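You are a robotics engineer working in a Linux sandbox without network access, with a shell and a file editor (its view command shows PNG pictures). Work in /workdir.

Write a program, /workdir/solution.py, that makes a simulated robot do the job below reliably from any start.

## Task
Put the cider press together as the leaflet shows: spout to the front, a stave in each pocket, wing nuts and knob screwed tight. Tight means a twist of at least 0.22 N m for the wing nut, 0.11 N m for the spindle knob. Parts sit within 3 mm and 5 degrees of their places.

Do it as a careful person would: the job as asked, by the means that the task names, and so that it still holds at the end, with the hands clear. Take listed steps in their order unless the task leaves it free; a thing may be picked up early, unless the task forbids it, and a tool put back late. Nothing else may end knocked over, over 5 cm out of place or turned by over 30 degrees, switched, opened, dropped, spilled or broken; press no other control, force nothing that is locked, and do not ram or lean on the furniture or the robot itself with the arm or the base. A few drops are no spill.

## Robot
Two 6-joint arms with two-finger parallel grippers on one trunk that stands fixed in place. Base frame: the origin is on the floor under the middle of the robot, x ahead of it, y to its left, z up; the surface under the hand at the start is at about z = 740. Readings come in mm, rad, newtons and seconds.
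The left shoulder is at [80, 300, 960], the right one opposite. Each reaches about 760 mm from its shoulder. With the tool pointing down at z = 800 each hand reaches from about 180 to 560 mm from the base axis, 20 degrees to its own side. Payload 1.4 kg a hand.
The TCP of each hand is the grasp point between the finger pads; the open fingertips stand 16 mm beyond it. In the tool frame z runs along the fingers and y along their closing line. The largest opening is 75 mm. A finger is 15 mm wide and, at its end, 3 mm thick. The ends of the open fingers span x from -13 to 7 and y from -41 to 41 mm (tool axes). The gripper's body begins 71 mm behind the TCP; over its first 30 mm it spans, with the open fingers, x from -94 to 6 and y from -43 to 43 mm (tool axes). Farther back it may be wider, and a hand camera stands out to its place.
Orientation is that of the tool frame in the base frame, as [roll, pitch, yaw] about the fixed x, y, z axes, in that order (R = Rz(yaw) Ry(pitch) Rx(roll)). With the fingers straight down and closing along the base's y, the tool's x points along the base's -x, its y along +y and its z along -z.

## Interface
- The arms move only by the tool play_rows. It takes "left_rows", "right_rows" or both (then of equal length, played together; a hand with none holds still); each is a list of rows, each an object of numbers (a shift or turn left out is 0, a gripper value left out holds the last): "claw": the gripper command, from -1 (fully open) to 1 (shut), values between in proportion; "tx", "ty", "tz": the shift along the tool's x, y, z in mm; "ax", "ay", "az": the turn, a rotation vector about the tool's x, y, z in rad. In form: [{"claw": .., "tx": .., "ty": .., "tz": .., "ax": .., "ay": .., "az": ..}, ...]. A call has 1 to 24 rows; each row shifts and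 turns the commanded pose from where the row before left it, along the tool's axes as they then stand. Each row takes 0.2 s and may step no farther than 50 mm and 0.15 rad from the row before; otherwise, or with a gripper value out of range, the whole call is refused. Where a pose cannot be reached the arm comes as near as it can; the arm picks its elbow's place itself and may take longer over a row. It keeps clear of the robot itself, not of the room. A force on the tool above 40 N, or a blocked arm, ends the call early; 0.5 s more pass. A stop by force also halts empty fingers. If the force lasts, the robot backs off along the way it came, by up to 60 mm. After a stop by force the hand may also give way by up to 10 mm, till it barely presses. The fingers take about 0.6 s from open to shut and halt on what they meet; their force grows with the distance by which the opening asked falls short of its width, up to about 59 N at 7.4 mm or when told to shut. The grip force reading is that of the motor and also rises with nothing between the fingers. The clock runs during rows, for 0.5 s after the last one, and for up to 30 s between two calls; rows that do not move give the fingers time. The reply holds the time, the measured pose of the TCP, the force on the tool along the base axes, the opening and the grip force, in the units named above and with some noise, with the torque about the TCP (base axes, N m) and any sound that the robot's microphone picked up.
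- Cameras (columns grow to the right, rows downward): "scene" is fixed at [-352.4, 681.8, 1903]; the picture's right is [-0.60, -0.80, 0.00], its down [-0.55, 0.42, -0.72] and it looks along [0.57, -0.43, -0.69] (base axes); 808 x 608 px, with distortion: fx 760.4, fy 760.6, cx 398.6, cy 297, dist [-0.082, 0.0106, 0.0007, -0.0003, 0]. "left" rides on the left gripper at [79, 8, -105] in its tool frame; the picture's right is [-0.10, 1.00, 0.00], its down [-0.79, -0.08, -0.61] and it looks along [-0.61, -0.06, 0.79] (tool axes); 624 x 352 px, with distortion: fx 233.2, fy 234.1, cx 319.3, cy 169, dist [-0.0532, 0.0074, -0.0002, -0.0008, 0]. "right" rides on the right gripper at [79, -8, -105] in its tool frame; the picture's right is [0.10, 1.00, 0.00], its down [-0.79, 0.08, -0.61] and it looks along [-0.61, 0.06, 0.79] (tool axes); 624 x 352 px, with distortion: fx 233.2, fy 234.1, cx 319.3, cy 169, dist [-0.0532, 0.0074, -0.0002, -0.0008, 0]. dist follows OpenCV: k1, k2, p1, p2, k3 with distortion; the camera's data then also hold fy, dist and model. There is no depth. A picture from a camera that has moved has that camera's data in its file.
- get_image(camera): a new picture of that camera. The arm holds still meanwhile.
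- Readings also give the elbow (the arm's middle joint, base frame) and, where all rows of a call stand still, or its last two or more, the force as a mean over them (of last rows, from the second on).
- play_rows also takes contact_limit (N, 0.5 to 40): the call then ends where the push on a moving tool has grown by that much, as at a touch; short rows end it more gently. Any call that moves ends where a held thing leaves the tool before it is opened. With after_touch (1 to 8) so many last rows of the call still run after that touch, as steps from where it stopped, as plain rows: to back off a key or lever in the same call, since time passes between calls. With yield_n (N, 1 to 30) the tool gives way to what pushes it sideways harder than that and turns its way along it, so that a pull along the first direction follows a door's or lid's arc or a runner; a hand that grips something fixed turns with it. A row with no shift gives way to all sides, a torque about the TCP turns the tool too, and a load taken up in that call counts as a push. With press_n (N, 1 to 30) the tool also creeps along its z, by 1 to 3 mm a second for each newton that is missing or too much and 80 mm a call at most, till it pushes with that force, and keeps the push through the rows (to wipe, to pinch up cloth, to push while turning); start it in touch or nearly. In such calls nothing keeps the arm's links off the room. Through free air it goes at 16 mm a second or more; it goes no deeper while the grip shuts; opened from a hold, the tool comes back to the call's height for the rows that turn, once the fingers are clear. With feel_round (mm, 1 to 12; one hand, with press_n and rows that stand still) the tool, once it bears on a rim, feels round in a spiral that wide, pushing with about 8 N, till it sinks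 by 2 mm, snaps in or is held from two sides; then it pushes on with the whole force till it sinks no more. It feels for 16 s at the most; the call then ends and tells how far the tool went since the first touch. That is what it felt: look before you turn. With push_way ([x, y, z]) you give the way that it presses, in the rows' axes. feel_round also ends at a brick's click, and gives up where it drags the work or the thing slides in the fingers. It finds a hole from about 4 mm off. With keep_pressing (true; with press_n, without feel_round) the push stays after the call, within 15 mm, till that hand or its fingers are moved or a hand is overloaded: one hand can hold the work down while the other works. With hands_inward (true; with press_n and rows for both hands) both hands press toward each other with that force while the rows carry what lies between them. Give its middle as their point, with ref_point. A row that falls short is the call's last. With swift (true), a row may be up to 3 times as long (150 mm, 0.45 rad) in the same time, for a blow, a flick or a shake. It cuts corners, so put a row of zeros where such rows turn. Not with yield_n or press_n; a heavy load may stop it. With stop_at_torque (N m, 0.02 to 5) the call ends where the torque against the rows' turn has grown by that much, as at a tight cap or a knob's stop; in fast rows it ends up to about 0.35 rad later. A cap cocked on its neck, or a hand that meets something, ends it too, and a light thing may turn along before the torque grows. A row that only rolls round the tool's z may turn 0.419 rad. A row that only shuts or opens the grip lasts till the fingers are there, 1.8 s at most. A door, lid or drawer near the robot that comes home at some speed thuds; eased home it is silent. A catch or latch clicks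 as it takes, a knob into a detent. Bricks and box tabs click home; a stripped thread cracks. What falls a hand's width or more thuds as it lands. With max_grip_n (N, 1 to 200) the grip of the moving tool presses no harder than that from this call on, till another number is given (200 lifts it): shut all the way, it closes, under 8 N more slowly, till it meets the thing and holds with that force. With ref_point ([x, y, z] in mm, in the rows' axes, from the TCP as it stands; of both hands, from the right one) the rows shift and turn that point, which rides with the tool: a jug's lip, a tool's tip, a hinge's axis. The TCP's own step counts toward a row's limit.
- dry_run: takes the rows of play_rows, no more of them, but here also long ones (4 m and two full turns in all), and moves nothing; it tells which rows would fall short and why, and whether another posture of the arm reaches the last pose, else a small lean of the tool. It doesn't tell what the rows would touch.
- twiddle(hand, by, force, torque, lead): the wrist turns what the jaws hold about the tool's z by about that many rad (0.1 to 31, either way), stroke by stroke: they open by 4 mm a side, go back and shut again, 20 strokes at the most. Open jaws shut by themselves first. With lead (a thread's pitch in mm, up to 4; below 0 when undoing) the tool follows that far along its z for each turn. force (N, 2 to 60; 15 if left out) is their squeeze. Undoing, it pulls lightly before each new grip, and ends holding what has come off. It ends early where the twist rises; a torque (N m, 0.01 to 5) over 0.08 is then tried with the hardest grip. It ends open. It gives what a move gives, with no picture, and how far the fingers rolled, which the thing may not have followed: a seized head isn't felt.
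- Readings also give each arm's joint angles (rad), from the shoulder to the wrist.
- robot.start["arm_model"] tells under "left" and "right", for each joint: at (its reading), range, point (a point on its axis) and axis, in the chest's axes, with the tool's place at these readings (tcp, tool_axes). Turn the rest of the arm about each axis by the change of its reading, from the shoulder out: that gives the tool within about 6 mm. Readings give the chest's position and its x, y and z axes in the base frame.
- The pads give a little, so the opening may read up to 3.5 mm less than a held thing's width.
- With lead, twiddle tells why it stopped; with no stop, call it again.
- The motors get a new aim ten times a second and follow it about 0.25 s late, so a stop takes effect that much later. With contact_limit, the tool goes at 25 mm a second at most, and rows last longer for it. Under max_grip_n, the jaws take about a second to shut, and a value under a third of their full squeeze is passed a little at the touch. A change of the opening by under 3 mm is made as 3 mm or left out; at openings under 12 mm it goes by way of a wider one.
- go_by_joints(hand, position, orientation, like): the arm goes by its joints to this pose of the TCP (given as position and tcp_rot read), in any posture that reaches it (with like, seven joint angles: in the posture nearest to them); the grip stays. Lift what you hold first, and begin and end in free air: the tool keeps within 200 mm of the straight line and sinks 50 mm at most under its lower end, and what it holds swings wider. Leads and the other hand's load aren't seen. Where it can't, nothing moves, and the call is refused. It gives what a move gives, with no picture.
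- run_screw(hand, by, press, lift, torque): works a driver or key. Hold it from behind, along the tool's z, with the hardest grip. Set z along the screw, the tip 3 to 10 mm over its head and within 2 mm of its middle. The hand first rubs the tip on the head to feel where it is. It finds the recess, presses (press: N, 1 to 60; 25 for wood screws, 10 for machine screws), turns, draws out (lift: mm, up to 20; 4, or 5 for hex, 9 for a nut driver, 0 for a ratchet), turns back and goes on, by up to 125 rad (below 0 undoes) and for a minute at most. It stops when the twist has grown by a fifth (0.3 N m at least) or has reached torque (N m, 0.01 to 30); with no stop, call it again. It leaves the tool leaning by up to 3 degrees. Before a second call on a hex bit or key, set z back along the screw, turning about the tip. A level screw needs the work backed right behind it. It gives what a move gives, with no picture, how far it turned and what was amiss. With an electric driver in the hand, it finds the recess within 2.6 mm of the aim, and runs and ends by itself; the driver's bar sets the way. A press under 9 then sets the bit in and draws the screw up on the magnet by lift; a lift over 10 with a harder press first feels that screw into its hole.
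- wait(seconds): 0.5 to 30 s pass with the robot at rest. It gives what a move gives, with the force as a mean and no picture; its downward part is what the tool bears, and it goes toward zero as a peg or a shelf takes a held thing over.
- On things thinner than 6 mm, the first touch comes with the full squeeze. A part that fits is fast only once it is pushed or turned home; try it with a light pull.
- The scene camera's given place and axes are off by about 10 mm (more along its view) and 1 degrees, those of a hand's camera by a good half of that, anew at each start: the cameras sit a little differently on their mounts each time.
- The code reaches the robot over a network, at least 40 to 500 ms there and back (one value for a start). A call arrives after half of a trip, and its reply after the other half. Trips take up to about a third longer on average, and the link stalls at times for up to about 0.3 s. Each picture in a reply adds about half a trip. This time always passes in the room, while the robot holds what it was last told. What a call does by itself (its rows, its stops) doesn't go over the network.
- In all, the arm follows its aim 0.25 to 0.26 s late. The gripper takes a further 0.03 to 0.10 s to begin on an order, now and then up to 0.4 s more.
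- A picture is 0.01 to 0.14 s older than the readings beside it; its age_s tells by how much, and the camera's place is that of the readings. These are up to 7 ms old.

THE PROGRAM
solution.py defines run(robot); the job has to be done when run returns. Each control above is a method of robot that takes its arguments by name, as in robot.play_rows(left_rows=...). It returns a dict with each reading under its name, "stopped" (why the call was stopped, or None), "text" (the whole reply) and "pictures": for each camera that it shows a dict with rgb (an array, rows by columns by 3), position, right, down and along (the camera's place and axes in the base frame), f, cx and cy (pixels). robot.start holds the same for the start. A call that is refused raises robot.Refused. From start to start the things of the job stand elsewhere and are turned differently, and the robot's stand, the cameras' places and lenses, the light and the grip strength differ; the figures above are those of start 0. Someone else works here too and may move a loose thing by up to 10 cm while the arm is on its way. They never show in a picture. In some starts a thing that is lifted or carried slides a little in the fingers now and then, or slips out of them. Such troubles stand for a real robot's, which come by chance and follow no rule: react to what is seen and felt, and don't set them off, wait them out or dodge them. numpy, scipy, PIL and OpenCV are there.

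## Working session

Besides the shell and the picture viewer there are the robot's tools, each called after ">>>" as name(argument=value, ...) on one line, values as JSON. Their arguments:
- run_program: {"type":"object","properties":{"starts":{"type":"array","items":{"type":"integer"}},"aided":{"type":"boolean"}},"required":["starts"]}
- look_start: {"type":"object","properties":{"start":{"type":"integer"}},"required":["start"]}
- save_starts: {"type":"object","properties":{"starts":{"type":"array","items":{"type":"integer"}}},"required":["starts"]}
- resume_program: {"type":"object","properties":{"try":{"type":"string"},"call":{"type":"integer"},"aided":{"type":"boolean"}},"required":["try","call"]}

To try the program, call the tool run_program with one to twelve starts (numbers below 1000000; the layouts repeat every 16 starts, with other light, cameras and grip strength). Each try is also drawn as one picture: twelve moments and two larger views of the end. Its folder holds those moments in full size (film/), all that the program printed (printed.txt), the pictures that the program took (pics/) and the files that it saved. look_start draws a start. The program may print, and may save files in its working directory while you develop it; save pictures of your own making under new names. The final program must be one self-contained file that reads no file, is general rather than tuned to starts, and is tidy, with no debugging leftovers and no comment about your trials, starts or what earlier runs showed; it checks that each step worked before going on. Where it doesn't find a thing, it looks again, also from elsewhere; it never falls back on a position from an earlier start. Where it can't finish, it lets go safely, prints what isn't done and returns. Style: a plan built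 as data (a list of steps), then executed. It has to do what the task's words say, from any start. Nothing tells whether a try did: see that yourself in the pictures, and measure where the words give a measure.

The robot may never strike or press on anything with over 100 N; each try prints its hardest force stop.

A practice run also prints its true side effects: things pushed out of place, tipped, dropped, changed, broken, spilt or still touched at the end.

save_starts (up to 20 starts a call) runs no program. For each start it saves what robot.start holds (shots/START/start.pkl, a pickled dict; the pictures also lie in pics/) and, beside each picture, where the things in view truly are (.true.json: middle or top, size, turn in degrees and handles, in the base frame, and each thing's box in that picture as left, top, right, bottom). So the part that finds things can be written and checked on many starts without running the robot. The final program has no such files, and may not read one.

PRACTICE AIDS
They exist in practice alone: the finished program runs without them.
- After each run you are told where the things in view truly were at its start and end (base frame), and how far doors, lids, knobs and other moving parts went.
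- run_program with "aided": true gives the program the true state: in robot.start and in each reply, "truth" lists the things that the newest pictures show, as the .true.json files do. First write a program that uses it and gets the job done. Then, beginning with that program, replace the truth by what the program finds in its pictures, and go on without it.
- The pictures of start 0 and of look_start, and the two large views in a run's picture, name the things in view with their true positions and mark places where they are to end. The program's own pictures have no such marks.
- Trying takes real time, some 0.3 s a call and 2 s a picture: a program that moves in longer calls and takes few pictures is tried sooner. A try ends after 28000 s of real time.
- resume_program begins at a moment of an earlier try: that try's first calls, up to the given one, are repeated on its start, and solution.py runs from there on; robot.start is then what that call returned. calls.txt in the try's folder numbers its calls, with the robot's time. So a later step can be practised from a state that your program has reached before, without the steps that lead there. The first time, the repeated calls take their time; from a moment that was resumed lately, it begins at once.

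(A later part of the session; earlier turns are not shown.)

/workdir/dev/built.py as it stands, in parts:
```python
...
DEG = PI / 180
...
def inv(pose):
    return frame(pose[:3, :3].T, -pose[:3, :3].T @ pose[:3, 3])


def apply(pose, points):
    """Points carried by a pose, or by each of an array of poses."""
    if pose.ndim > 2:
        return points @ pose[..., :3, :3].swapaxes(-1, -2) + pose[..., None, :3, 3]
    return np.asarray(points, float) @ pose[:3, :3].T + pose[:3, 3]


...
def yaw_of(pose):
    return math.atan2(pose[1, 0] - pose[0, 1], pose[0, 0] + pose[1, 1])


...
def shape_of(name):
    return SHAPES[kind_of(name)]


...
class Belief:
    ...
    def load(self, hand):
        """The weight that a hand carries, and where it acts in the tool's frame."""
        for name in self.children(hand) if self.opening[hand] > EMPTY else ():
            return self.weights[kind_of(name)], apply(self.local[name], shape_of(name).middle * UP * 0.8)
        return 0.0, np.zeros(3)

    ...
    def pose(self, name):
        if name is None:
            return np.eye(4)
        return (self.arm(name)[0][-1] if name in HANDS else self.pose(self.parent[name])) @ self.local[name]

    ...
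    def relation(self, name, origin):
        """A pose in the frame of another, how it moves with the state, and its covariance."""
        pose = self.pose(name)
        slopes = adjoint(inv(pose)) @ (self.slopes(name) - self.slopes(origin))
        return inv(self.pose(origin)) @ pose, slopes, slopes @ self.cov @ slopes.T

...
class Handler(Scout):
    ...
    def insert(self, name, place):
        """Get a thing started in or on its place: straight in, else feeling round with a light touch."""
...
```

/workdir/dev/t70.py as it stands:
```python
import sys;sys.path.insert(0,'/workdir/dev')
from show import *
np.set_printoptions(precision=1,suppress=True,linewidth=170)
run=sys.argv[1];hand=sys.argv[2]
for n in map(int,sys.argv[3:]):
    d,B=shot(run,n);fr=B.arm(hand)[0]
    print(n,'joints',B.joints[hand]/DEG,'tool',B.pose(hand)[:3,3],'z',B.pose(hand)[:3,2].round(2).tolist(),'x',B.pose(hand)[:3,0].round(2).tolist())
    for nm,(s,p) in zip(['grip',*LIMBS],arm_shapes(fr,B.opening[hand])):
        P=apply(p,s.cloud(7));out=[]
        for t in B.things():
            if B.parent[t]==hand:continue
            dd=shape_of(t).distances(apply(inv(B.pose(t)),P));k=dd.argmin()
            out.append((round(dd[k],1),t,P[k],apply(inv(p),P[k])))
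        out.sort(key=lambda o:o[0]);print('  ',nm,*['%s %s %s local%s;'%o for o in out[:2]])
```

```bash
cd /workdir; cat dev/t82.py; cat dev/lg.sh; for r in 146 147 153 158 157 172; do echo == $r; grep -E "TRUED|ADJUST|MISHAP|TIGHT|heard|leant|stopped" runs/053_start$r/log.txt | cut -c1-170; done
```

```text
"""The last sight of each nut and the knob, and the last twists."""
import sys,re;sys.path.insert(0,'/workdir/dev')
from show import *
ims=[];labs=[];R=32;k=150/(2*R)
for run in sys.argv[1:]:
    L=open(rundir(run)+'/log.txt').read().split('\n');cks=[int(l.split('|')[0]) for l in L if 'CHECKPOINT' in l];out=[]
    tw=[(int(l.split('|')[0]),float(l.split('twist')[1].split()[0])) for l in L if ' twist ' in l]
    groups=[];
    for n,t in tw:
        if groups and n-groups[-1][-1][0]<40: groups[-1].append((n,t))
        else: groups.append([(n,t)])
    for g in groups:
        last=g[-1][0];m=next(((int(l.split('|')[0]),re.search(r'(nut \d|knob)',l).group(1),l) for l in L if re.search(r'(nut \d|knob) (ok|NO)',l) and int(l.split('|')[0])>last),None)
        if not m: continue
        n,name,l=m;d,B=shot(run,n);sh=B.shapes(d['cam']+' camera');pic=Picture(d['pic'])
        c=np.clip(pic.project(apply(sh[name][1],sh[name][0].middle*.5)),R,pic.size-R-1).astype(int)
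        ims.append(draw({},pic,True,k,(c[0]-R,c[1]-R,c[0]+R,c[1]+R),r=6));labs.append(f"{run[4:]} {name}")
        out.append(f"{name} z{B.local[name][2,3]:.1f} {[t for _,t in g[-3:]]}")
    print(run,*out,sep=' | ')
sheet(ims,min(len(ims),9),'/workdir/view/a.png',1,labs)
#!/bin/bash
# lg.sh RUN FROM TO [all]: the log between two calls
f=$(ls -d /workdir/runs/${1/:/_start}*|head -1)/log.txt
awk -F'|' -v a=$2 -v b=$3 '$1>=a && $1<=b' $f | grep -v "seen 0 " | sed 's/|[0-9]*s */ /; s/  */ /g; s/\[ /[/g; s/ \]/]/g' | cut -c1-${W:-200}
== 146
393|1832s TRUED hoop [ -0.5   1.8 112.3] [-0.6  0.8 86. ] yaw 15.1
429|1953s TRUED plate [-0.1  1.2 48. ] [ 0.1  0.3 21.7] yaw 44.5
433|1966s TRUED hoop [ -0.6   1.7 112.3] [-0.6  0.7 86. ] yaw 15.1
488|2227s TRUED hoop [ -1.    1.7 112.6] [-0.9  0.8 86.3] yaw 15.3
556|2536s     play 13  l [483.3 170.3 982.8] F[-1.6  0.8  1.9] T[0.08, 0.09, -0.01] w0.0 stopped in row 6 (left hand): the held thing left the tool; the commanded pose is
556|2536s MISHAP the nut 2 has slipped out of the fingers
569|2631s MISHAP the left arm finds no free path
767|3582s     play 23 {'stop_at_torque': 0.22} r [493.9 -56.8 964.7] F[-2.7 -1.4 -2.3] T[0.07, -0.09, -0.1] w22.6 stopped in row 3 (right hand): the torque grew by the am
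775|3619s      TIGHT True
782|3642s     play 22 {'stop_at_torque': 0.22} r [494.  -56.4 964.2] F[-4.4  0.2 -0.7] T[-0.02, 0.08, -0.28] w22.6 stopped in row 2 (right hand): the torque grew by the a
792|3688s      TIGHT True
799|3711s TRUED hoop [ -0.7   1.8 112. ] [-0.7  1.1 85.8] yaw 15.1
968|4322s     play 10 {'stop_at_torque': 0.22} l [497.3 159.5 954.6] F[0.4 0.6 1.5] T[0.06, -0.2, 0.15] w16.7 stopped in row 5 (left hand): the torque grew by the amount 
972|4334s      TIGHT False
977|4351s     play 23 {'stop_at_torque': 0.22} l [495.4 155.9 955.3] F[-1.5  2.3 -1.6] T[-0.07, -0.09, -0.17] w17.1 stopped in row 3 (left hand): the torque grew by the a
980|4362s      TIGHT True
985|4378s     play 23 {'stop_at_torque': 0.22} l [494.8 156.4 952.7] F[-1.3  1.8  0.5] T[0.22, 0.16, 0.06] w16.7 stopped in row 3 (left hand): the torque grew by the amou
987|4384s      TIGHT True
995|4409s TRUED hoop [ -0.7   1.6 111.7] [-0.6  0.8 85.5] yaw 16.6
1027|4527s TRUED wheel [ -0.1   0.4 237.8] [ 0.3 -0.3 80.2] yaw -0.7
1151|5190s     play 21 {'stop_at_torque': 0.11} l [497.2  57.7 999.3] F[-1.1  2.8 -0.2] T[0.1, -0.06, -0.11] w25.1 stopped in row 3 (left hand): the torque grew by the am
1156|5207s      TIGHT True
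1163|5221s     play 21 {'stop_at_torque': 0.11} l [ 498.1   57.9 1002.8] F[-0.4  1.7 -1. ] T[0.01, -0.02, -0.03] w25.7 stopped in row 2 (left hand): the torque grew by th
1165|5226s      TIGHT True
== 147
351|1785s ADJUST hoop right tilt 20 at [-3.8  1.9 86.4] strays 2.17
359|1818s MISHAP the hand is held back on its way to the hoop
365|1851s ADJUST hoop left tilt 20 at [-3.9  2.  85.9] strays 2.23
373|1889s MISHAP the hand is held back on its way to the hoop
380|1920s ADJUST hoop right tilt 20 at [-4.   2.  86.4] strays 2.25
410|2051s ADJUST hoop left tilt 20 at [ 1.3  2.4 86.6] strays 1.30
452|2206s TRUED hoop [ -0.7  -0.9 112.2] [ 0.   0.2 86.2] yaw 28.8
492|2357s TRUED plate [ 0.6 -1.7 47.9] [ 1.4 -0.7 21.9] yaw -29.6
495|2371s TRUED hoop [  0.1  -0.3 112.4] [ 0.8  0.8 86.4] yaw 28.7
530|2502s TRUED hoop [ -0.1   0.6 112.3] [ 0.5  1.7 86.3] yaw 28.5
712|3445s     play 1  r [ 443.1 -106.6  958.7] F[1.2 1.1 0.9] T[0.01, 0.02, 0.04] w23.2 stopped in row 1 (right hand): the force on the tool passed its limit at 40 N (the
748|3613s     play 24 {'stop_at_torque': 0.22} r [ 448.3 -107.9  953.1] F[-1.3 -1.1  0.2] T[0.18, 0.03, -0.04] w16.5 stopped in row 4 (right hand): the torque grew by the
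753|3639s      TIGHT True
761|3662s     play 23 {'stop_at_torque': 0.22} r [ 449.4 -108.9  954.9] F[-3.  -0.6 -0.6] T[0.03, 0.02, 0.01] w17.0 stopped in row 2 (right hand): the torque grew by the 
773|3728s      TIGHT False
779|3745s     play 20 {'stop_at_torque': 0.22} r [ 447.7 -109.3  952.6] F[-2.9  0.6 -1.5] T[0.13, 0.18, 0.01] w17.3 stopped in row 2 (right hand): the torque grew by the 
789|3788s      TIGHT True
796|3808s     play 20 {'stop_at_torque': 0.22} r [ 448.6 -108.5  954.2] F[-2.9 -0.9 -2.1] T[0.0, -0.04, 0.0] w17.0 stopped in row 2 (right hand): the torque grew by the a
807|3858s      TIGHT True
813|3878s TRUED hoop [ -0.7  -0.9 111.7] [-0.1  0.2 85.7] yaw 28.1
913|4261s     play 1  l [442.9  97.8 968.1] F[ 0.8 -1.1  1.2] T[0.06, 0.0, -0.03] w24.0 stopped in row 1 (left hand): the force on the tool passed its limit at 40 N (the 
947|4372s     play 8 {'stop_at_torque': 0.22} l [448.3 103.7 962.6] F[ 3.5 -0.4  2.7] T[-0.02, 0.0, 0.0] w16.7 stopped in row 5 (left hand): the torque grew by the amount
949|4379s      TIGHT False
955|4401s     play 24 {'stop_at_torque': 0.22} l [442.9  98.9 965.5] F[-1.4  1.8 -0.4] T[0.08, 0.13, -0.06] w16.5 stopped in row 4 (left hand): the torque grew by the amo
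958|4413s      TIGHT True
965|4434s     play 24 {'stop_at_torque': 0.22} l [442.7  99.2 965.9] F[-2.2  1.5 -0.1] T[0.14, 0.04, -0.06] w16.5 stopped in row 3 (left hand): the torque grew by the amo
968|4447s      TIGHT True
973|4463s TRUED hoop [ -0.6  -0.3 111.8] [ 0.1  0.7 85.8] yaw 28.3
1005|4564s TRUED wheel [ -0.7   0.6 237.6] [-1.   0.2 79.9] yaw 1.0
1139|5308s     play 22 {'stop_at_torque': 0.11} l [ 443.1    2.2 1014.2] F[-1.3  0.9  1.5] T[-0.03, -0.01, -0.2] w25.7 stopped in row 11 (left hand): the torque grew by t
1143|5324s      TIGHT True
1148|5343s     play 22 {'stop_at_torque': 0.11} l [ 438.7   -5.5 1016.6] F[-1.   5.2 -3.4] T[0.02, -0.02, -0.17] w25.7 stopped in row 2 (left hand): the torque grew by th
1151|5360s      TIGHT True
== 153
384|1857s ADJUST hoop right tilt 30 at [-1.7  1.3 86.3] strays 1.30
431|2002s TRUED hoop [ -1.4   1.3 112.5] [-0.9  0.1 86.5] yaw 29.0
468|2137s TRUED plate [-0.1  1.3 48. ] [ 0.2  0.1 22.1] yaw 44.1
472|2149s TRUED hoop [ -1.1   1.8 112.4] [-0.6  0.6 86.5] yaw 28.5
483|2172s     play 4  r [ 592.7 -498.5  894.4] F[-0.1 -0.6 -0.9] T[0.03, 0.1, 0.06] w0.0 stopped in row 4 (right hand): the held thing left the tool; the commanded pose i
483|2172s MISHAP the yoke has slipped out of the fingers
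539|2440s ADJUST hoop right tilt 55 at [-1.2  0.4 86.1] strays 1.06
560|2503s TRUED hoop [ -1.4   0.2 111.8] [-1.  -0.9 85.8] yaw 29.0
824|3465s     play 8 {'stop_at_torque': 0.22} l [545.3 105.5 962.7] F[ 2.6 -0.7  0.3] T[0.05, -0.12, 0.19] w16.9 stopped in row 6 (left hand): the torque grew by the amou
824|3465s      TIGHT False
829|3483s     play 22 {'stop_at_torque': 0.22} l [540.   94.3 965.8] F[-2.2  3.5 -1.7] T[0.01, 0.05, -0.13] w16.7 stopped in row 2 (left hand): the torque grew by the amo
831|3491s      TIGHT True
837|3510s     play 22 {'stop_at_torque': 0.22} l [538.4  93.9 965.1] F[-2.6  3.9 -0.5] T[-0.03, -0.24, -0.23] w16.7 stopped in row 3 (left hand): the torque grew by the a
839|3518s      TIGHT True
847|3548s ADJUST hoop left tilt 55 at [-1.5 -1.9 85.7] strays 1.14
887|3691s ADJUST hoop right tilt 55 at [-1.6  0.9 85.7] strays 1.28
917|3793s TRUED hoop [ -1.5   0.5 112. ] [-1.2 -0.5 86. ] yaw 30.4
1063|4379s     play 8 {'stop_at_torque': 0.22} r [533.8 -91.3 968.8] F[6.5 6.5 2.5] T[-0.04, 0.44, -0.17] w16.7 stopped in row 3 (right hand): the torque grew by the amou
1067|4395s      TIGHT False
1075|4419s     play 22 {'stop_at_torque': 0.22} r [ 545.7 -102.   963.2] F[-5.4  0.  -0.6] T[0.08, -0.02, -0.19] w16.9 stopped in row 2 (right hand): the torque grew by t
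1078|4428s      TIGHT True
1087|4444s     play 22 {'stop_at_torque': 0.22} r [ 544.3 -102.9  964.6] F[5.1 0.6 3.4] T[-0.1, -0.09, -0.17] w16.7 stopped in row 3 (right hand): the torque grew by the 
1089|4451s      TIGHT True
1097|4481s ADJUST hoop left tilt 54 at [-1.7 -1.7 86. ] strays 1.16
1135|4589s ADJUST hoop right tilt 55 at [-2.2  0.2 85.8] strays 1.33
1164|4679s TRUED hoop [ -2.   -0.2 111.9] [-1.6 -1.2 86. ] yaw 28.1
1196|4760s TRUED wheel [  0.3   1.4 237.5] [-0.1 -1.4 80.2] yaw -1.0
1373|5532s     play 18 {'stop_at_torque': 0.11} l [ 533.9   -3.7 1015.8] F[-3.7  3.3 -0.7] T[0.01, -0.09, -0.09] w25.4 stopped in row 3 (left hand): the torque grew by th
1380|5556s      TIGHT True
1387|5569s     play 18 {'stop_at_torque': 0.11} l [ 535.1   -6.1 1014.7] F[-0.5  3.  -0.4] T[-0.03, 0.01, -0.18] w24.8 stopped in row 2 (left hand): the torque grew by th
1389|5576s      TIGHT True
== 158
29|298s     play 21  l [583.4 139.9 874.2] F[-7.8  0.4 -0.5] T[0.03, -0.06, 0.01] w0.0 stopped in row 1 (left hand): the held thing left the tool; the commanded pose is n
29|298s MISHAP the yoke has slipped out of the fingers
50|454s     play 24  l [612.5 147.8 925.6] F[-1.2  0.9 -0.9] T[0.0, 0.02, 0.0] w0.0 stopped in row 23 (left hand): the held thing left the tool; the commanded pose is now
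50|454s MISHAP the yoke has slipped out of the fingers
394|2011s ADJUST hoop left tilt 20 at [-1.4  0.8 86.5] strays 1.05
420|2092s TRUED hoop [  0.3   0.6 113. ] [ 0.8  0.7 87. ] yaw -14.2
459|2218s TRUED plate [ 1.2  0.  47.9] [ 1.8  0.2 21.9] yaw -14.6
462|2233s TRUED hoop [  0.2   1.1 112.5] [ 0.6  1.2 86.5] yaw -14.0
494|2347s TRUED hoop [ -0.2   0.6 112.5] [ 0.1  0.8 86.5] yaw -14.4
792|3508s     play 23 {'stop_at_torque': 0.22} l [446.5  59.9 962.1] F[1.5 0.1 0.7] T[0.04, -0.12, -0.03] w16.5 stopped in row 21 (left hand): the torque grew by the amou
792|3508s      TIGHT False
800|3532s     play 9 {'stop_at_torque': 0.22} l [442.5  59.4 958.1] F[ 1.  -1.   0.4] T[0.01, -0.05, -0.02] w16.6 stopped in row 3 (left hand): the torque grew by the amo
802|3539s      TIGHT True
810|3557s     play 8 {'stop_at_torque': 0.22} l [442.8  60.2 958.4] F[ 0.8 -0.1  0.7] T[0.01, -0.13, 0.11] w16.7 stopped in row 2 (left hand): the torque grew by the amou
817|3593s      TIGHT False
824|3618s     play 23 {'stop_at_torque': 0.22} l [444.8  53.3 957.1] F[-1.8 -0.3  0.3] T[0.16, 0.14, 0.29] w16.6 stopped in row 2 (left hand): the torque grew by the amou
826|3625s      TIGHT True
833|3642s     play 23 {'stop_at_torque': 0.22} l [444.8  52.8 957.5] F[-4.   3.8 -2.6] T[-0.05, -0.02, 0.04] w16.5 stopped in row 2 (left hand): the torque grew by the am
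835|3650s      TIGHT True
841|3675s TRUED hoop [  0.3   0.4 112. ] [ 0.6  0.4 86. ] yaw -13.7
961|4131s     play 24 {'stop_at_torque': 0.22} l [445.2 252.2 958.1] F[-1.7  1.2  0. ] T[0.06, 0.1, -0.11] w16.5 stopped in row 3 (left hand): the torque grew by the amou
966|4156s      TIGHT True
972|4176s     play 24 {'stop_at_torque': 0.22} l [444.1 251.9 957.1] F[-4.7  1.5  0. ] T[0.0, 0.22, -0.04] w16.5 stopped in row 5 (left hand): the torque grew by the amou
974|4185s      TIGHT True
980|4205s TRUED hoop [  0.3   0.8 112.3] [ 0.6  0.8 86.3] yaw -12.5
1012|4301s TRUED wheel [ -0.    0.2 237.7] [-0.5  0.2 80. ] yaw -0.3
1162|5004s     play 22 {'stop_at_torque': 0.11} l [ 444.8  158.  1010.4] F[2.9 0.6 1.3] T[0.05, -0.17, -0.04] w25.0 stopped in row 19 (left hand): the torque grew by the 
1163|5008s      TIGHT False
1169|5023s     play 22 {'stop_at_torque': 0.11} l [ 446.4  153.6 1002.8] F[ 6.5 -3.8  2.3] T[0.13, 0.35, 0.17] w25.7 stopped in row 4 (left hand): the torque grew by the 
1176|5046s      TIGHT True
1182|5059s     play 22 {'stop_at_torque': 0.11} l [ 446.4  154.5 1004.1] F[-0.6  1.8  0.2] T[-0.01, 0.06, -0.08] w25.0 stopped in row 2 (left hand): the torque grew by th
1184|5065s      TIGHT True
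== 157
37|382s MISHAP the pan is not where it was
362|1761s ADJUST hoop left tilt 20 at [-1.9  3.2 86.5] strays 1.74
398|1857s TRUED hoop [ -1.   -0.7 112.9] [-0.4  0.4 87.1] yaw 15.3
435|1992s TRUED plate [ 0.6 -0.7 47.4] [ 1.2  0.4 21.5] yaw 14.5
438|2007s TRUED hoop [ -0.6  -0.5 112.4] [ 0.   0.6 86.6] yaw 13.9
475|2137s TRUED hoop [ -0.8   0.3 112.5] [-0.1  1.5 86.6] yaw 14.4
535|2425s MISHAP the hand has no room at the nut 2
747|3311s     play 10 {'stop_at_torque': 0.22} l [541.6 158.1 964. ] F[9.2 0.4 3.8] T[0.1, 0.27, -0.27] w22.8 stopped in row 8 (left hand): the torque grew by the amount 
747|3311s      TIGHT False
761|3385s     play 10 {'stop_at_torque': 0.22} l [538.9 153.3 972.7] F[ 0.9 -0.6  1.8] T[0.11, -0.1, 0.13] w16.8 stopped in row 3 (left hand): the torque grew by the amou
769|3418s      TIGHT False
775|3456s     play 1  l [508.9 129.  969.3] F[ 6.7 -6.4  2.6] T[-0.06, 0.06, 0.0] w45.9 stopped in row 1 (left hand): the force on the tool passed its limit at 40 N (the 
787|3504s     play 4  l [507.8 143.8 974.2] F[-1.8 -0.3  0.4] T[-0.13, -0.4, -0.07] w58.1 stopped in row 3 (left hand): the force on the tool passed its limit at 40 N (th
789|3508s MISHAP the fingers closed to 0.0 mm on the nut 1
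790|3511s     play 7  l [509.2 142.9 977.5] F[ 1.6 -1.8  2.1] T[-0.09, -0.19, -0.02] w57.8 stopped in row 3 (left hand): the force on the tool passed its limit at 43 N (t
803|3555s     play 23 {'stop_at_torque': 0.22} l [540.3 138.8 971.6] F[-3.5  2.7  0.6] T[0.0, 0.04, -0.05] w16.8 stopped in row 3 (left hand): the torque grew by the amou
805|3563s      TIGHT True
810|3577s     play 23 {'stop_at_torque': 0.22} l [539.5 139.4 970.4] F[-1.8  1.7 -1.2] T[-0.09, -0.09, -0.22] w16.8 stopped in row 3 (left hand): the torque grew by the a
814|3597s      TIGHT True
820|3621s TRUED hoop [ -1.   -0.3 112. ] [-0.2  0.8 86.1] yaw 14.8
1010|4329s     play 22 {'stop_at_torque': 0.22} r [548.9 -54.9 954.2] F[-5.4 -0.3 -0.2] T[0.14, -0.13, -0.08] w16.8 stopped in row 3 (right hand): the torque grew by the 
1017|4352s      TIGHT True
1025|4368s     play 21 {'stop_at_torque': 0.22} r [549.2 -54.1 953.6] F[-5.2  0.9  0.9] T[0.05, 0.18, 0.13] w17.2 stopped in row 2 (right hand): the torque grew by the am
1035|4401s      TIGHT True
1043|4424s TRUED hoop [ -1.3  -0.5 112.2] [-0.6  0.6 86.2] yaw 15.5
1098|4608s TRUED wheel [  0.5   0.5 237.4] [-0.2  0.1 80. ] yaw -0.5
1328|5586s     play 19 {'stop_at_torque': 0.11} l [ 532.3   42.9 1028.1] F[-1.7  0.8 -0.3] T[0.03, -0.09, -0.07] w25.4 stopped in row 5 (left hand): the torque grew by th
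1333|5606s      TIGHT True
1341|5621s     play 19 {'stop_at_torque': 0.11} l [ 535.3   38.4 1022.8] F[-1.2  3.5  0.2] T[-0.03, -0.07, -0.03] w25.1 stopped in row 2 (left hand): the torque grew by t
1343|5628s      TIGHT True
== 172
364|1772s TRUED hoop [ -1.7   0.2 112.5] [-1.4  1.1 86.6] yaw 30.0
401|1910s TRUED plate [-1.3  0.7 47.5] [-1.   1.5 21.7] yaw -0.2
406|1932s TRUED hoop [ -2.    0.3 112.4] [-1.7  1.1 86.6] yaw 30.9
471|2209s TRUED hoop [ -1.9   0.3 112.3] [-1.6  1.1 86.5] yaw 31.2
520|2440s MISHAP the washer 2 has shifted in the fingers
781|3647s     play 22 {'stop_at_torque': 0.22} r [499.3 -65.8 961.4] F[-1.6  1.3 -0.9] T[0.06, 0.13, -0.06] w16.7 stopped in row 3 (right hand): the torque grew by the am
785|3664s      TIGHT True
791|3683s     play 22 {'stop_at_torque': 0.22} r [496.7 -62.7 957. ] F[-4.2  1.  -0.2] T[-0.07, 0.07, -0.24] w17.0 stopped in row 6 (right hand): the torque grew by the a
794|3696s      TIGHT True
802|3727s ADJUST hoop left tilt 55 at [-2.1  1.2 86.3] strays 1.14
832|3852s TRUED hoop [ -0.9  -0.9 111.8] [-0.7 -0.  85.9] yaw 29.3
903|4207s     play 1  l [495.1 153.2 963.9] F[-2.3 -0.2 -0.1] T[-0.06, 0.04, -0.03] w21.2 stopped in row 1 (left hand): the force on the tool passed its limit at 40 N (th
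938|4317s     play 9 {'stop_at_torque': 0.22} l [494.3 156.3 963.9] F[ 1.4 -0.6  1.4] T[0.04, -0.1, 0.1] w16.7 stopped in row 3 (left hand): the torque grew by the amount
945|4343s      TIGHT False
953|4364s     play 24 {'stop_at_torque': 0.22} l [492.3 146.3 965.2] F[1.2 1.  1. ] T[-0.43, 0.33, 0.69] w17.6 stopped in row 3 (left hand): the torque grew by the amount
955|4371s      TIGHT True
962|4386s     play 24 {'stop_at_torque': 0.22} l [492.9 143.6 965.9] F[-2.7 -0.6  2.3] T[-0.03, 0.76, 1.46] w20.9 stopped in row 2 (left hand): the torque grew by the amo
964|4394s      TIGHT True
973|4424s TRUED hoop [  0.2  -1.  112.7] [ 0.4 -0.2 86.7] yaw 30.0
1019|4639s ADJUST wheel left tilt 35 at [-0.2  0.2 80.1] strays 1.46
1040|4692s TRUED wheel [ -0.1  -0.7 237.6] [-0.4  0.  80.1] yaw -0.0
1184|5404s     play 22 {'stop_at_torque': 0.11} l [ 490.5   51.1 1013. ] F[0.5 0.2 1.6] T[0.05, 0.1, -0.07] w25.0 stopped in row 11 (left hand): the torque grew by the am
1188|5420s      TIGHT True
1198|5449s     play 22 {'stop_at_torque': 0.11} l [ 488.5   42.8 1012.3] F[-0.5  3.3  0.3] T[0.01, -0.08, -0.23] w25.4 stopped in row 2 (left hand): the torque grew by th
1203|5474s      TIGHT True
```

View /workdir/runs/053_start147/film.png

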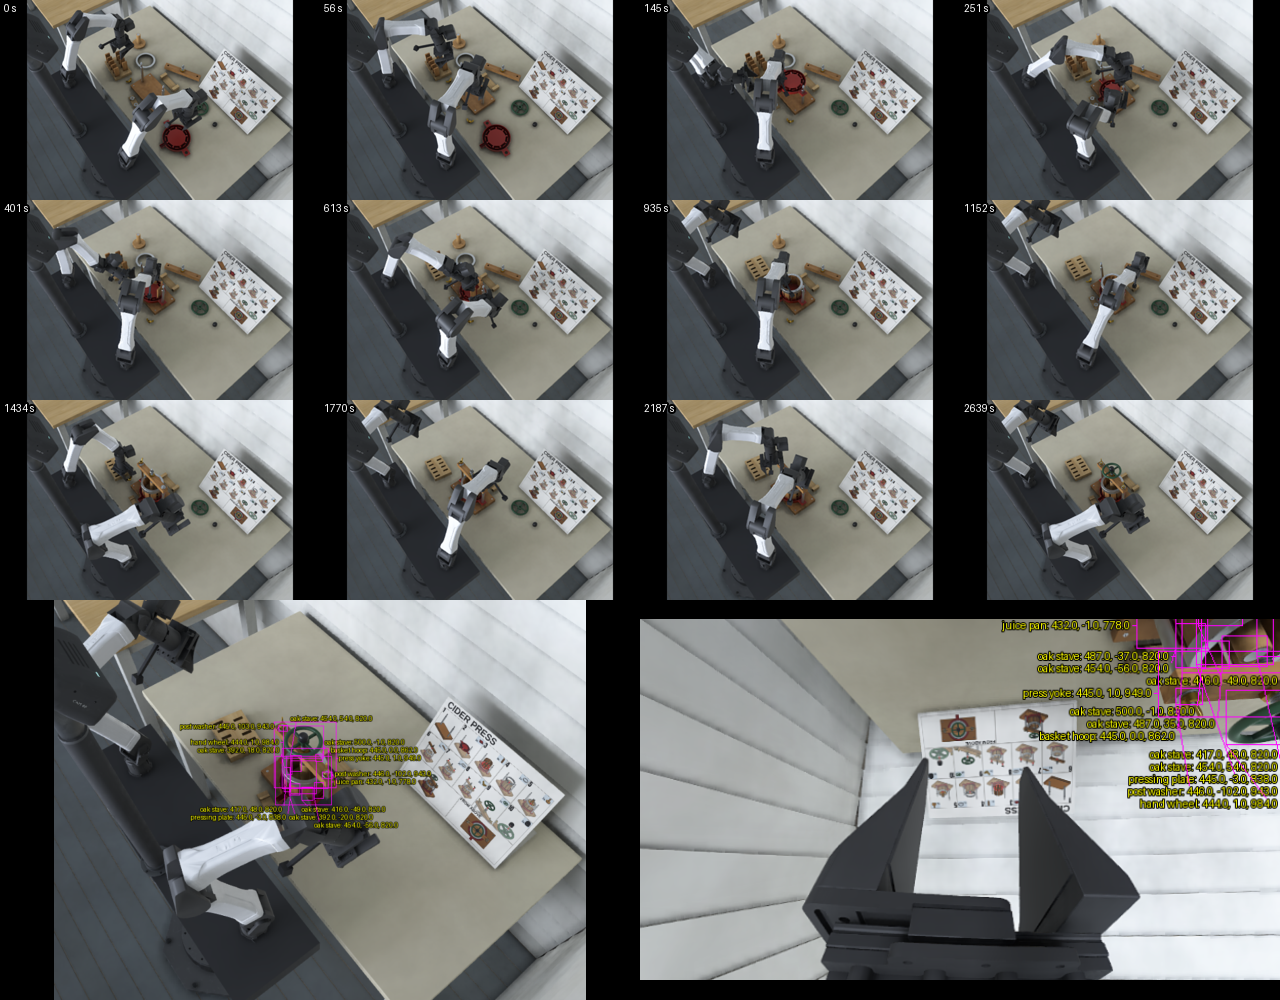

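```bash
cd /workdir; grep -E "plate (ok|NO)|TRUED plate|PUT yoke|off plate" runs/053_start147/log.txt | awk -F'|' '$1>470' | sed 's/|[0-9]*s */ /; s/  */ /g' | cut -c1-120 | head -40; python - <<'E'
import sys,glob,pickle;sys.path.insert(0,'/workdir/dev')
import built as S
from built import *
np.set_printoptions(precision=1,suppress=True)
for f in sorted(glob.glob('runs/053_start147/c*.pkl'))[11:]:
    n,k,d=pickle.load(open(f,'rb'));B=d['belief']
    r,_,c=B.relation('plate','base');print(n,k,r[:3,3],np.sqrt(np.diag(c))[:3], apply(r,shape_of('plate').middle), (inv(B.pose('base'))@B.pose('pan'))[:3,3], B.pose('base')[:3,3],yaw_of(B.pose('base'))/DEG)
E
```

```text
472 R plate ok sup 0.57 seen 126 sur 14 [0.3 0.1 1.7] [-0.1 -0.4 0.3]
474 off plate [ 1.4 0.8 79.2] [ 0.1 -0.1 0.3]
474 off plate [ 1.4 0.8 79.2] [ 0.1 -0.1 0.3]
475 off plate [ 0.5 0.8 44.6] [ 0.1 -0.2 0.2]
475 off plate [ 0.5 0.8 44.6] [ 0.1 -0.2 0.2]
476 off plate [ 0.9 0.8 32.1] [ 0.1 -0.3 0.2]
476 off plate [ 0.9 0.8 32.1] [ 0.1 -0.3 0.2]
477 off plate [ 2.8 0.8 20.2] [ 0.1 -0.4 0.3]
477 off plate [ 2.8 0.8 20.2] [ 0.1 -0.4 0.3]
478 off plate [2.6 0.8 7.5] [ 0.4 -0.5 0.2]
478 off plate [2.6 0.8 7.5] [ 0.4 -0.5 0.2]
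479 off plate [1.7 0.4 1.6] [ 0.4 -0.3 0.1]
480 R plate ok sup 0.61 seen 16 sur 9 [3.3 0.6 0. ] [ 0.5 -1.9 0.1]
480 off plate [3.9 0.8 1.6] [ 0.7 -1.4 0.2]
480 off plate [3.8 0.3 1.6] [ 0.7 -1.4 0.2]
487 L plate ok sup 0.61 seen 147 sur 9 [ 1. -1.9 0.7] [-0.1 0.7 3.2]
487 off plate [ 1.4 -1.1 0.3] [-0. 0.8 0.9]
490 R plate ok sup 0.53 seen 81 sur 6 [ 0.3 1.2 -0.4] [-0.5 -0.8 -1.3]
492 R plate ok sup 0.57 seen 84 sur 2 [ 0.2 0.5 -0.4] [-0.1 -0.2 -0.4]
492 TRUED plate [ 0.6 -1.7 47.9] [ 1.4 -0.7 21.9] yaw -29.6
495 L plate ok sup 0.67 seen 165 sur 11 [-0.3 0.6 1. ] [ 0.6 -0.2 -2.1]
509 PUT yoke base [ 0. 0. 158.] yaw 0 tilt 61 drop 0
522 L plate NO sup 0.54 seen 7 sur 11 [-0.2 -0.9 0.9] [ 0. 0. -0.1]
528 L plate ok sup 0.50 seen 58 sur 15 [-0.2 -0.5 0.4] [0.5 0.2 0.4]
534 L plate NO sup 0.00 seen 1 sur 0
536 L plate NO sup 0.00 seen 2 sur 0
587 L plate NO sup 0.00 seen 0 sur 0
589 L plate NO sup 0.00 seen 0 sur 0
453 11 [179.8 396.6   0.3] [0.4 0.3 0.3] [179.7 396.5  50. ] [-0.8 -0.9 26. ] [446.4   0.5 740.1] -0.40098352091538975
496 12 [ 0.5 -1.6 48.2] [0.2 0.3 0.3] [ 0.7 -1.7 97.8] [-0.8 -0.9 26. ] [446.3   0.4 740.1] -0.3887904777569281
531 13 [ 0.4 -1.7 48.2] [0.2 0.3 0.3] [ 0.6 -1.9 97.9] [-0.8 -0.9 26. ] [447.1   1.  740.1] -0.3564031697835653
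557 14 [ 0.3 -1.7 48.3] [0.2 0.3 0.3] [ 0.5 -1.9 97.9] [-0.8 -0.9 26. ] [447.    1.  740.1] -0.3576275088159479
584 15 [ 0.3 -1.7 48.3] [0.2 0.3 0.3] [ 0.5 -1.9 97.9] [-0.8 -0.9 26. ] [447.1   1.  740.1] -0.3582966883399616
615 16 [ 0.3 -1.7 48.2] [0.2 0.3 0.3] [ 0.5 -1.9 97.9] [-0.8 -0.9 26. ] [447.4   0.8 740.1] -0.3341665724596918
646 17 [ 0.4 -1.7 48.2] [0.2 0.3 0.3] [ 0.5 -1.9 97.9] [-0.8 -0.9 26. ] [447.6   0.7 740.1] -0.33285595087240266
814 18 [ 0.3 -1.7 48.2] [0.2 0.3 0.3] [ 0.5 -1.9 97.9] [-0.8 -0.9 26. ] [448.4   1.8 740.2] -0.33656745311815667
974 19 [ 0.3 -1.7 48.2] [0.2 0.3 0.3] [ 0.5 -1.9 97.9] [-0.8 -0.9 26. ] [448.4   1.8 740.2] -0.3435548331515193
1006 20 [ 0.3 -1.7 48.2] [0.2 0.3 0.3] [ 0.5 -1.9 97.9] [-0.8 -0.9 26. ] [448.6   1.9 740.2] -0.3384845320110151
1155 21 [ 0.3 -1.7 48.2] [0.2 0.3 0.3] [ 0.5 -1.9 97.9] [-0.8 -0.9 26. ] [448.9   2.1 740.2] -0.3170982747202614
```

```bash
cd /workdir; W=230 dev/lg.sh 053:157 755 800 | grep -vE "lag"| grep -vE "(base|pan|yoke|hoop|plate|stave .|washer .) (ok|NO)"
```

```text
755 L nut 1 ok sup 0.63 seen 64 sur 12 [1.1 1.2 -1.1] [-0.7 0.8 46.7]
756 play 16 l [538.7 149.2 972.3] F[-1.1 -0.1 -0.2] T[-0.01, -0.02, 0.05] w58.1
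757 play 2 l [538. 150. 972.8] F[0.2 -0.7 -0.6] T[-0.03, 0.0, 0.07] w58.1
758 play 2 l [536.5 152.1 972.5] F[0.1 -0.5 -0.5] T[0.01, -0.04, 0.02] w58.1
759 play 2 l [536. 152.7 974.2] F[0.5 0.7 -1.] T[0.01, 0.01, 0.04] w58.1
760 play 1 l [536.1 153.1 973.7] F[1.6 -1. -0.5] T[-0.05, 0.1, -0.04] w22.4
761 play 10 {'stop_at_torque': 0.22} l [538.9 153.3 972.7] F[0.9 -0.6 1.8] T[0.11, -0.1, 0.13] w16.8 stopped in row 3 (left hand): the torque grew by the amount asked; the commanded pose is now the measured one
762 play 2 l [539. 153.6 971.7] F[-3.4 0.1 0.2] T[-0.03, -0.04, 0.1] w16.8
763 play 2 l [539. 153.6 970.9] F[-1.5 0.1 -0.3] T[0.02, 0.05, 0.14] w16.8
764 play 2 l [539.7 154.3 970.2] F[-2.5 0. 0.2] T[0.01, 0.04, 0.13] w16.8
765 play 2 l [540. 154.6 969.1] F[-4. -0.2 -0.5] T[-0.04, -0.26, 0.23] w16.8
766 play 2 l [540.3 154.9 968.7] F[2.4 -0.5 1.4] T[-0.01, -0.22, 0.27] w16.8
767 play 2 l [540.5 154.4 967.7] F[-2.2 -0.2 -0.4] T[-0.02, 0.07, 0.14] w16.8
768 play 2 l [541.5 156. 966.3] F[-8.1 -0.8 -0.2] T[0.01, -0.08, 0.21] w16.8
769 play 2 l [542.1 156.6 965.5] F[-10.6 -0.7 0.] T[-0.07, -0.3, 0.42] w16.8
769 TIGHT False
770 play 1 l [542.1 156. 966.6] F[0.3 -0.4 0.6] T[0.0, 0.01, -0.02] w58.1
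771 L nut 1 ok sup 0.65 seen 93 sur 4 [0.2 -0.2 1.1] [0.7 -0.7 -3.3]
772 play 23 l [504.4 131.1 967.9] F[-13.5 1.4 2.] T[-0.08, 0.06, -0.19] w57.8
773 play 5 l [504.7 130.9 968.1] F[-10.6 -0.3 4.] T[-0.08, 0.1, -0.21] w57.8
774 play 5 l [505.5 131.6 968.4] F[-12.1 -1.1 2.9] T[-0.06, 0.02, -0.2] w57.4
775 play 1 l [508.9 129. 969.3] F[6.7 -6.4 2.6] T[-0.06, 0.06, 0.0] w45.9 stopped in row 1 (left hand): the force on the tool passed its limit at 40 N (the readings are from after the stop); the commanded pose is now the measured 
776 play 1 l [510.3 128.5 967.5] F[2. -0.9 1.5] T[0.01, 0.03, 0.01] w0.0
777 play 1 l [505.7 131.2 971.1] F[-1.3 -0.1 1.] T[0.03, -0.03, 0.04] w57.8
778 L nut 1 ok sup 0.69 seen 58 sur 3 [-0.3 0.2 -0.8] [-1.6 0.2 -0.]
779 play 5 l [507.5 132.5 969.8] F[-11.1 -0.3 3.7] T[-0.02, -0.05, -0.19] w57.1
780 play 4 l [507.6 132.6 969.8] F[-10.1 -1.8 3.4] T[0.06, -0.05, -0.22] w57.1
781 play 5 l [508.2 133.2 970.] F[-13.3 -1.5 4.] T[0.05, -0.12, -0.15] w57.1
782 play 1 l [531.4 126.7 966.6] F[-4.8 -2.7 2.9] T[0.01, 0.01, -0.04] w0.0
783 play 1 l [508.5 145. 968.8] F[-12.3 0.5 4.2] T[-0.21, -0.5, -0.1] w57.4
784 L nut 1 ok sup 0.74 seen 38 sur 1 [-0.1 0.2 -0.1] [-1.4 -0.2 0.4]
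785 play 4 l [508.5 144.5 968.9] F[-14.5 3.5 3.7] T[-0.46, -0.78, -0.08] w57.1
786 play 5 l [508.1 144.4 968.9] F[-10.6 0.9 3.8] T[-0.12, -0.28, -0.15] w57.4
787 play 4 l [507.8 143.8 974.2] F[-1.8 -0.3 0.4] T[-0.13, -0.4, -0.07] w58.1 stopped in row 3 (left hand): the force on the tool passed its limit at 40 N (the readings are from after the stop); the commanded pose is now the measu
788 play 1 l [510.1 142.5 972.4] F[-0.1 -0.2 1.2] T[0.02, 0.05, -0.05] w0.0
789 play 1 l [508.9 144.2 975.3] F[-1.4 1.2 -0.4] T[0.02, 0.06, -0.04] w58.1
789 MISHAP the fingers closed to 0.0 mm on the nut 1
790 play 7 l [509.2 142.9 977.5] F[1.6 -1.8 2.1] T[-0.09, -0.19, -0.02] w57.8 stopped in row 3 (left hand): the force on the tool passed its limit at 43 N (the readings are from after the stop); the commanded pose is now the measu
790 INSPECT nut 1
791 play 24 l [448.9 168.1 966.1] F[5.9 -0.3 1.4] T[-0.02, 0.06, -0.03] w74.6
792 play 12 l [446.7 168.5 997.7] F[0.4 -0.1 -0.3] T[0.04, 0.02, 0.0] w74.6
793 play 5 l [447.6 174.3 1007.1] F[-2.2 -1. -0.6] T[0.04, 0.03, 0.05] w74.6
794 L nut 1 ok sup 0.65 seen 98 sur 2 [0.6 -0.1 0.2] [-0.6 0.1 4.]
794 travel left
795 play 18 l [519.8 155.9 1007.7] F[1.2 0.1 0.6] T[0.01, 0.01, -0.03] w57.8
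796 L nut 1 ok sup 0.71 seen 98 sur 1 [0.1 0.2 0.] [0.9 -0.5 0.3]
797 play 5 l [533.6 147.9 978.9] F[1. 0.4 0.3] T[0.0, 0.03, -0.04] w57.8
798 L nut 1 ok sup 0.62 seen 112 sur 8 [-0. 0.3 0.5] [1.3 -0.3 0.5]
799 play 14 l [542.2 135.7 970.4] F[-2.5 2.2 -0.5] T[-0.01, -0.01, -0.01] w57.8
800 play 2 l [542.7 137.3 971.] F[5.7 -4.2 1.4] T[-0.01, -0.03, 0.03] w57.8
```

```bash
cd /workdir; python dev/show.py 053:157 771r 778r 784r 794r; python dev/t70.py 053:157 left 771 778 784 2>&1 | tail -12
```

```text
778 joints [-32.   45.7  47.8  82.3 -47.4 -82.4] tool [508.3 145.6 963.1] z [0.38, 0.62, -0.68] x [-0.52, -0.47, -0.72]
   grip -1.7 yoke [536.5 131.9 940. ] local[  8.3 -33.5  18. ]; -0.2 nut 1 [544.4 138.5 951.9] local[ -7.3 -33.7  17. ];
   1 285.8 nut 1 [ 321.6  201.4 1138.8] local[ 36.  42. 300.]; 288.8 yoke [ 321.6  201.4 1138.8] local[ 36.  42. 300.];
   2 157.5 yoke [ 503.    72.1 1150.9] local[-30.   27.1 271.7]; 198.3 nut 1 [ 498.9   78.  1151.4] local[-30.   30.  265.1];
   3 74.9 yoke [ 543.5   54.4 1074.5] local[-68.8  32.2 108. ]; 101.4 nut 2 [ 532.3  -17.6 1073.4] local[-97. -35. 108.];
   5 58.1 yoke [ 502.4   70.  1037.6] local[ 29.2 -32.   66. ]; 88.2 hoop [441.6  28.4 951.2] local[142. -24.  76.];
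784 joints [-30.9  46.4  47.7  83.3 -49.3 -83.3] tool [510.5 157.4 961.3] z [0.37, 0.66, -0.66] x [-0.51, -0.45, -0.73]
   grip -3.9 yoke [538.7 145.6 937.9] local[  8.3 -33.   18. ]; -3.1 nut 1 [546.4 152.  950. ] local[ -7.3 -33.2  17. ];
   1 282.0 nut 1 [ 325.1  203.8 1135.7] local[ 36.  42. 300.]; 284.7 yoke [ 325.1  203.8 1135.7] local[ 36.  42. 300.];
   2 151.2 yoke [ 508.4   77.2 1145.5] local[-30.   27.1 271.7]; 191.3 nut 1 [ 504.2   83.1 1146.1] local[-30.   30.  265.1];
   3 67.2 yoke [ 550.4   52.9 1067.1] local[-76.3  26.6 108. ]; 93.8 nut 2 [ 536.7  -10.6 1065.5] local[-97. -35. 108.];
   5 54.6 yoke [ 506.3   78.9 1032.9] local[ 29.2 -32.   66. ]; 79.8 hoop [446.8  39.1 944.9] local[142. -24.  76.];
```

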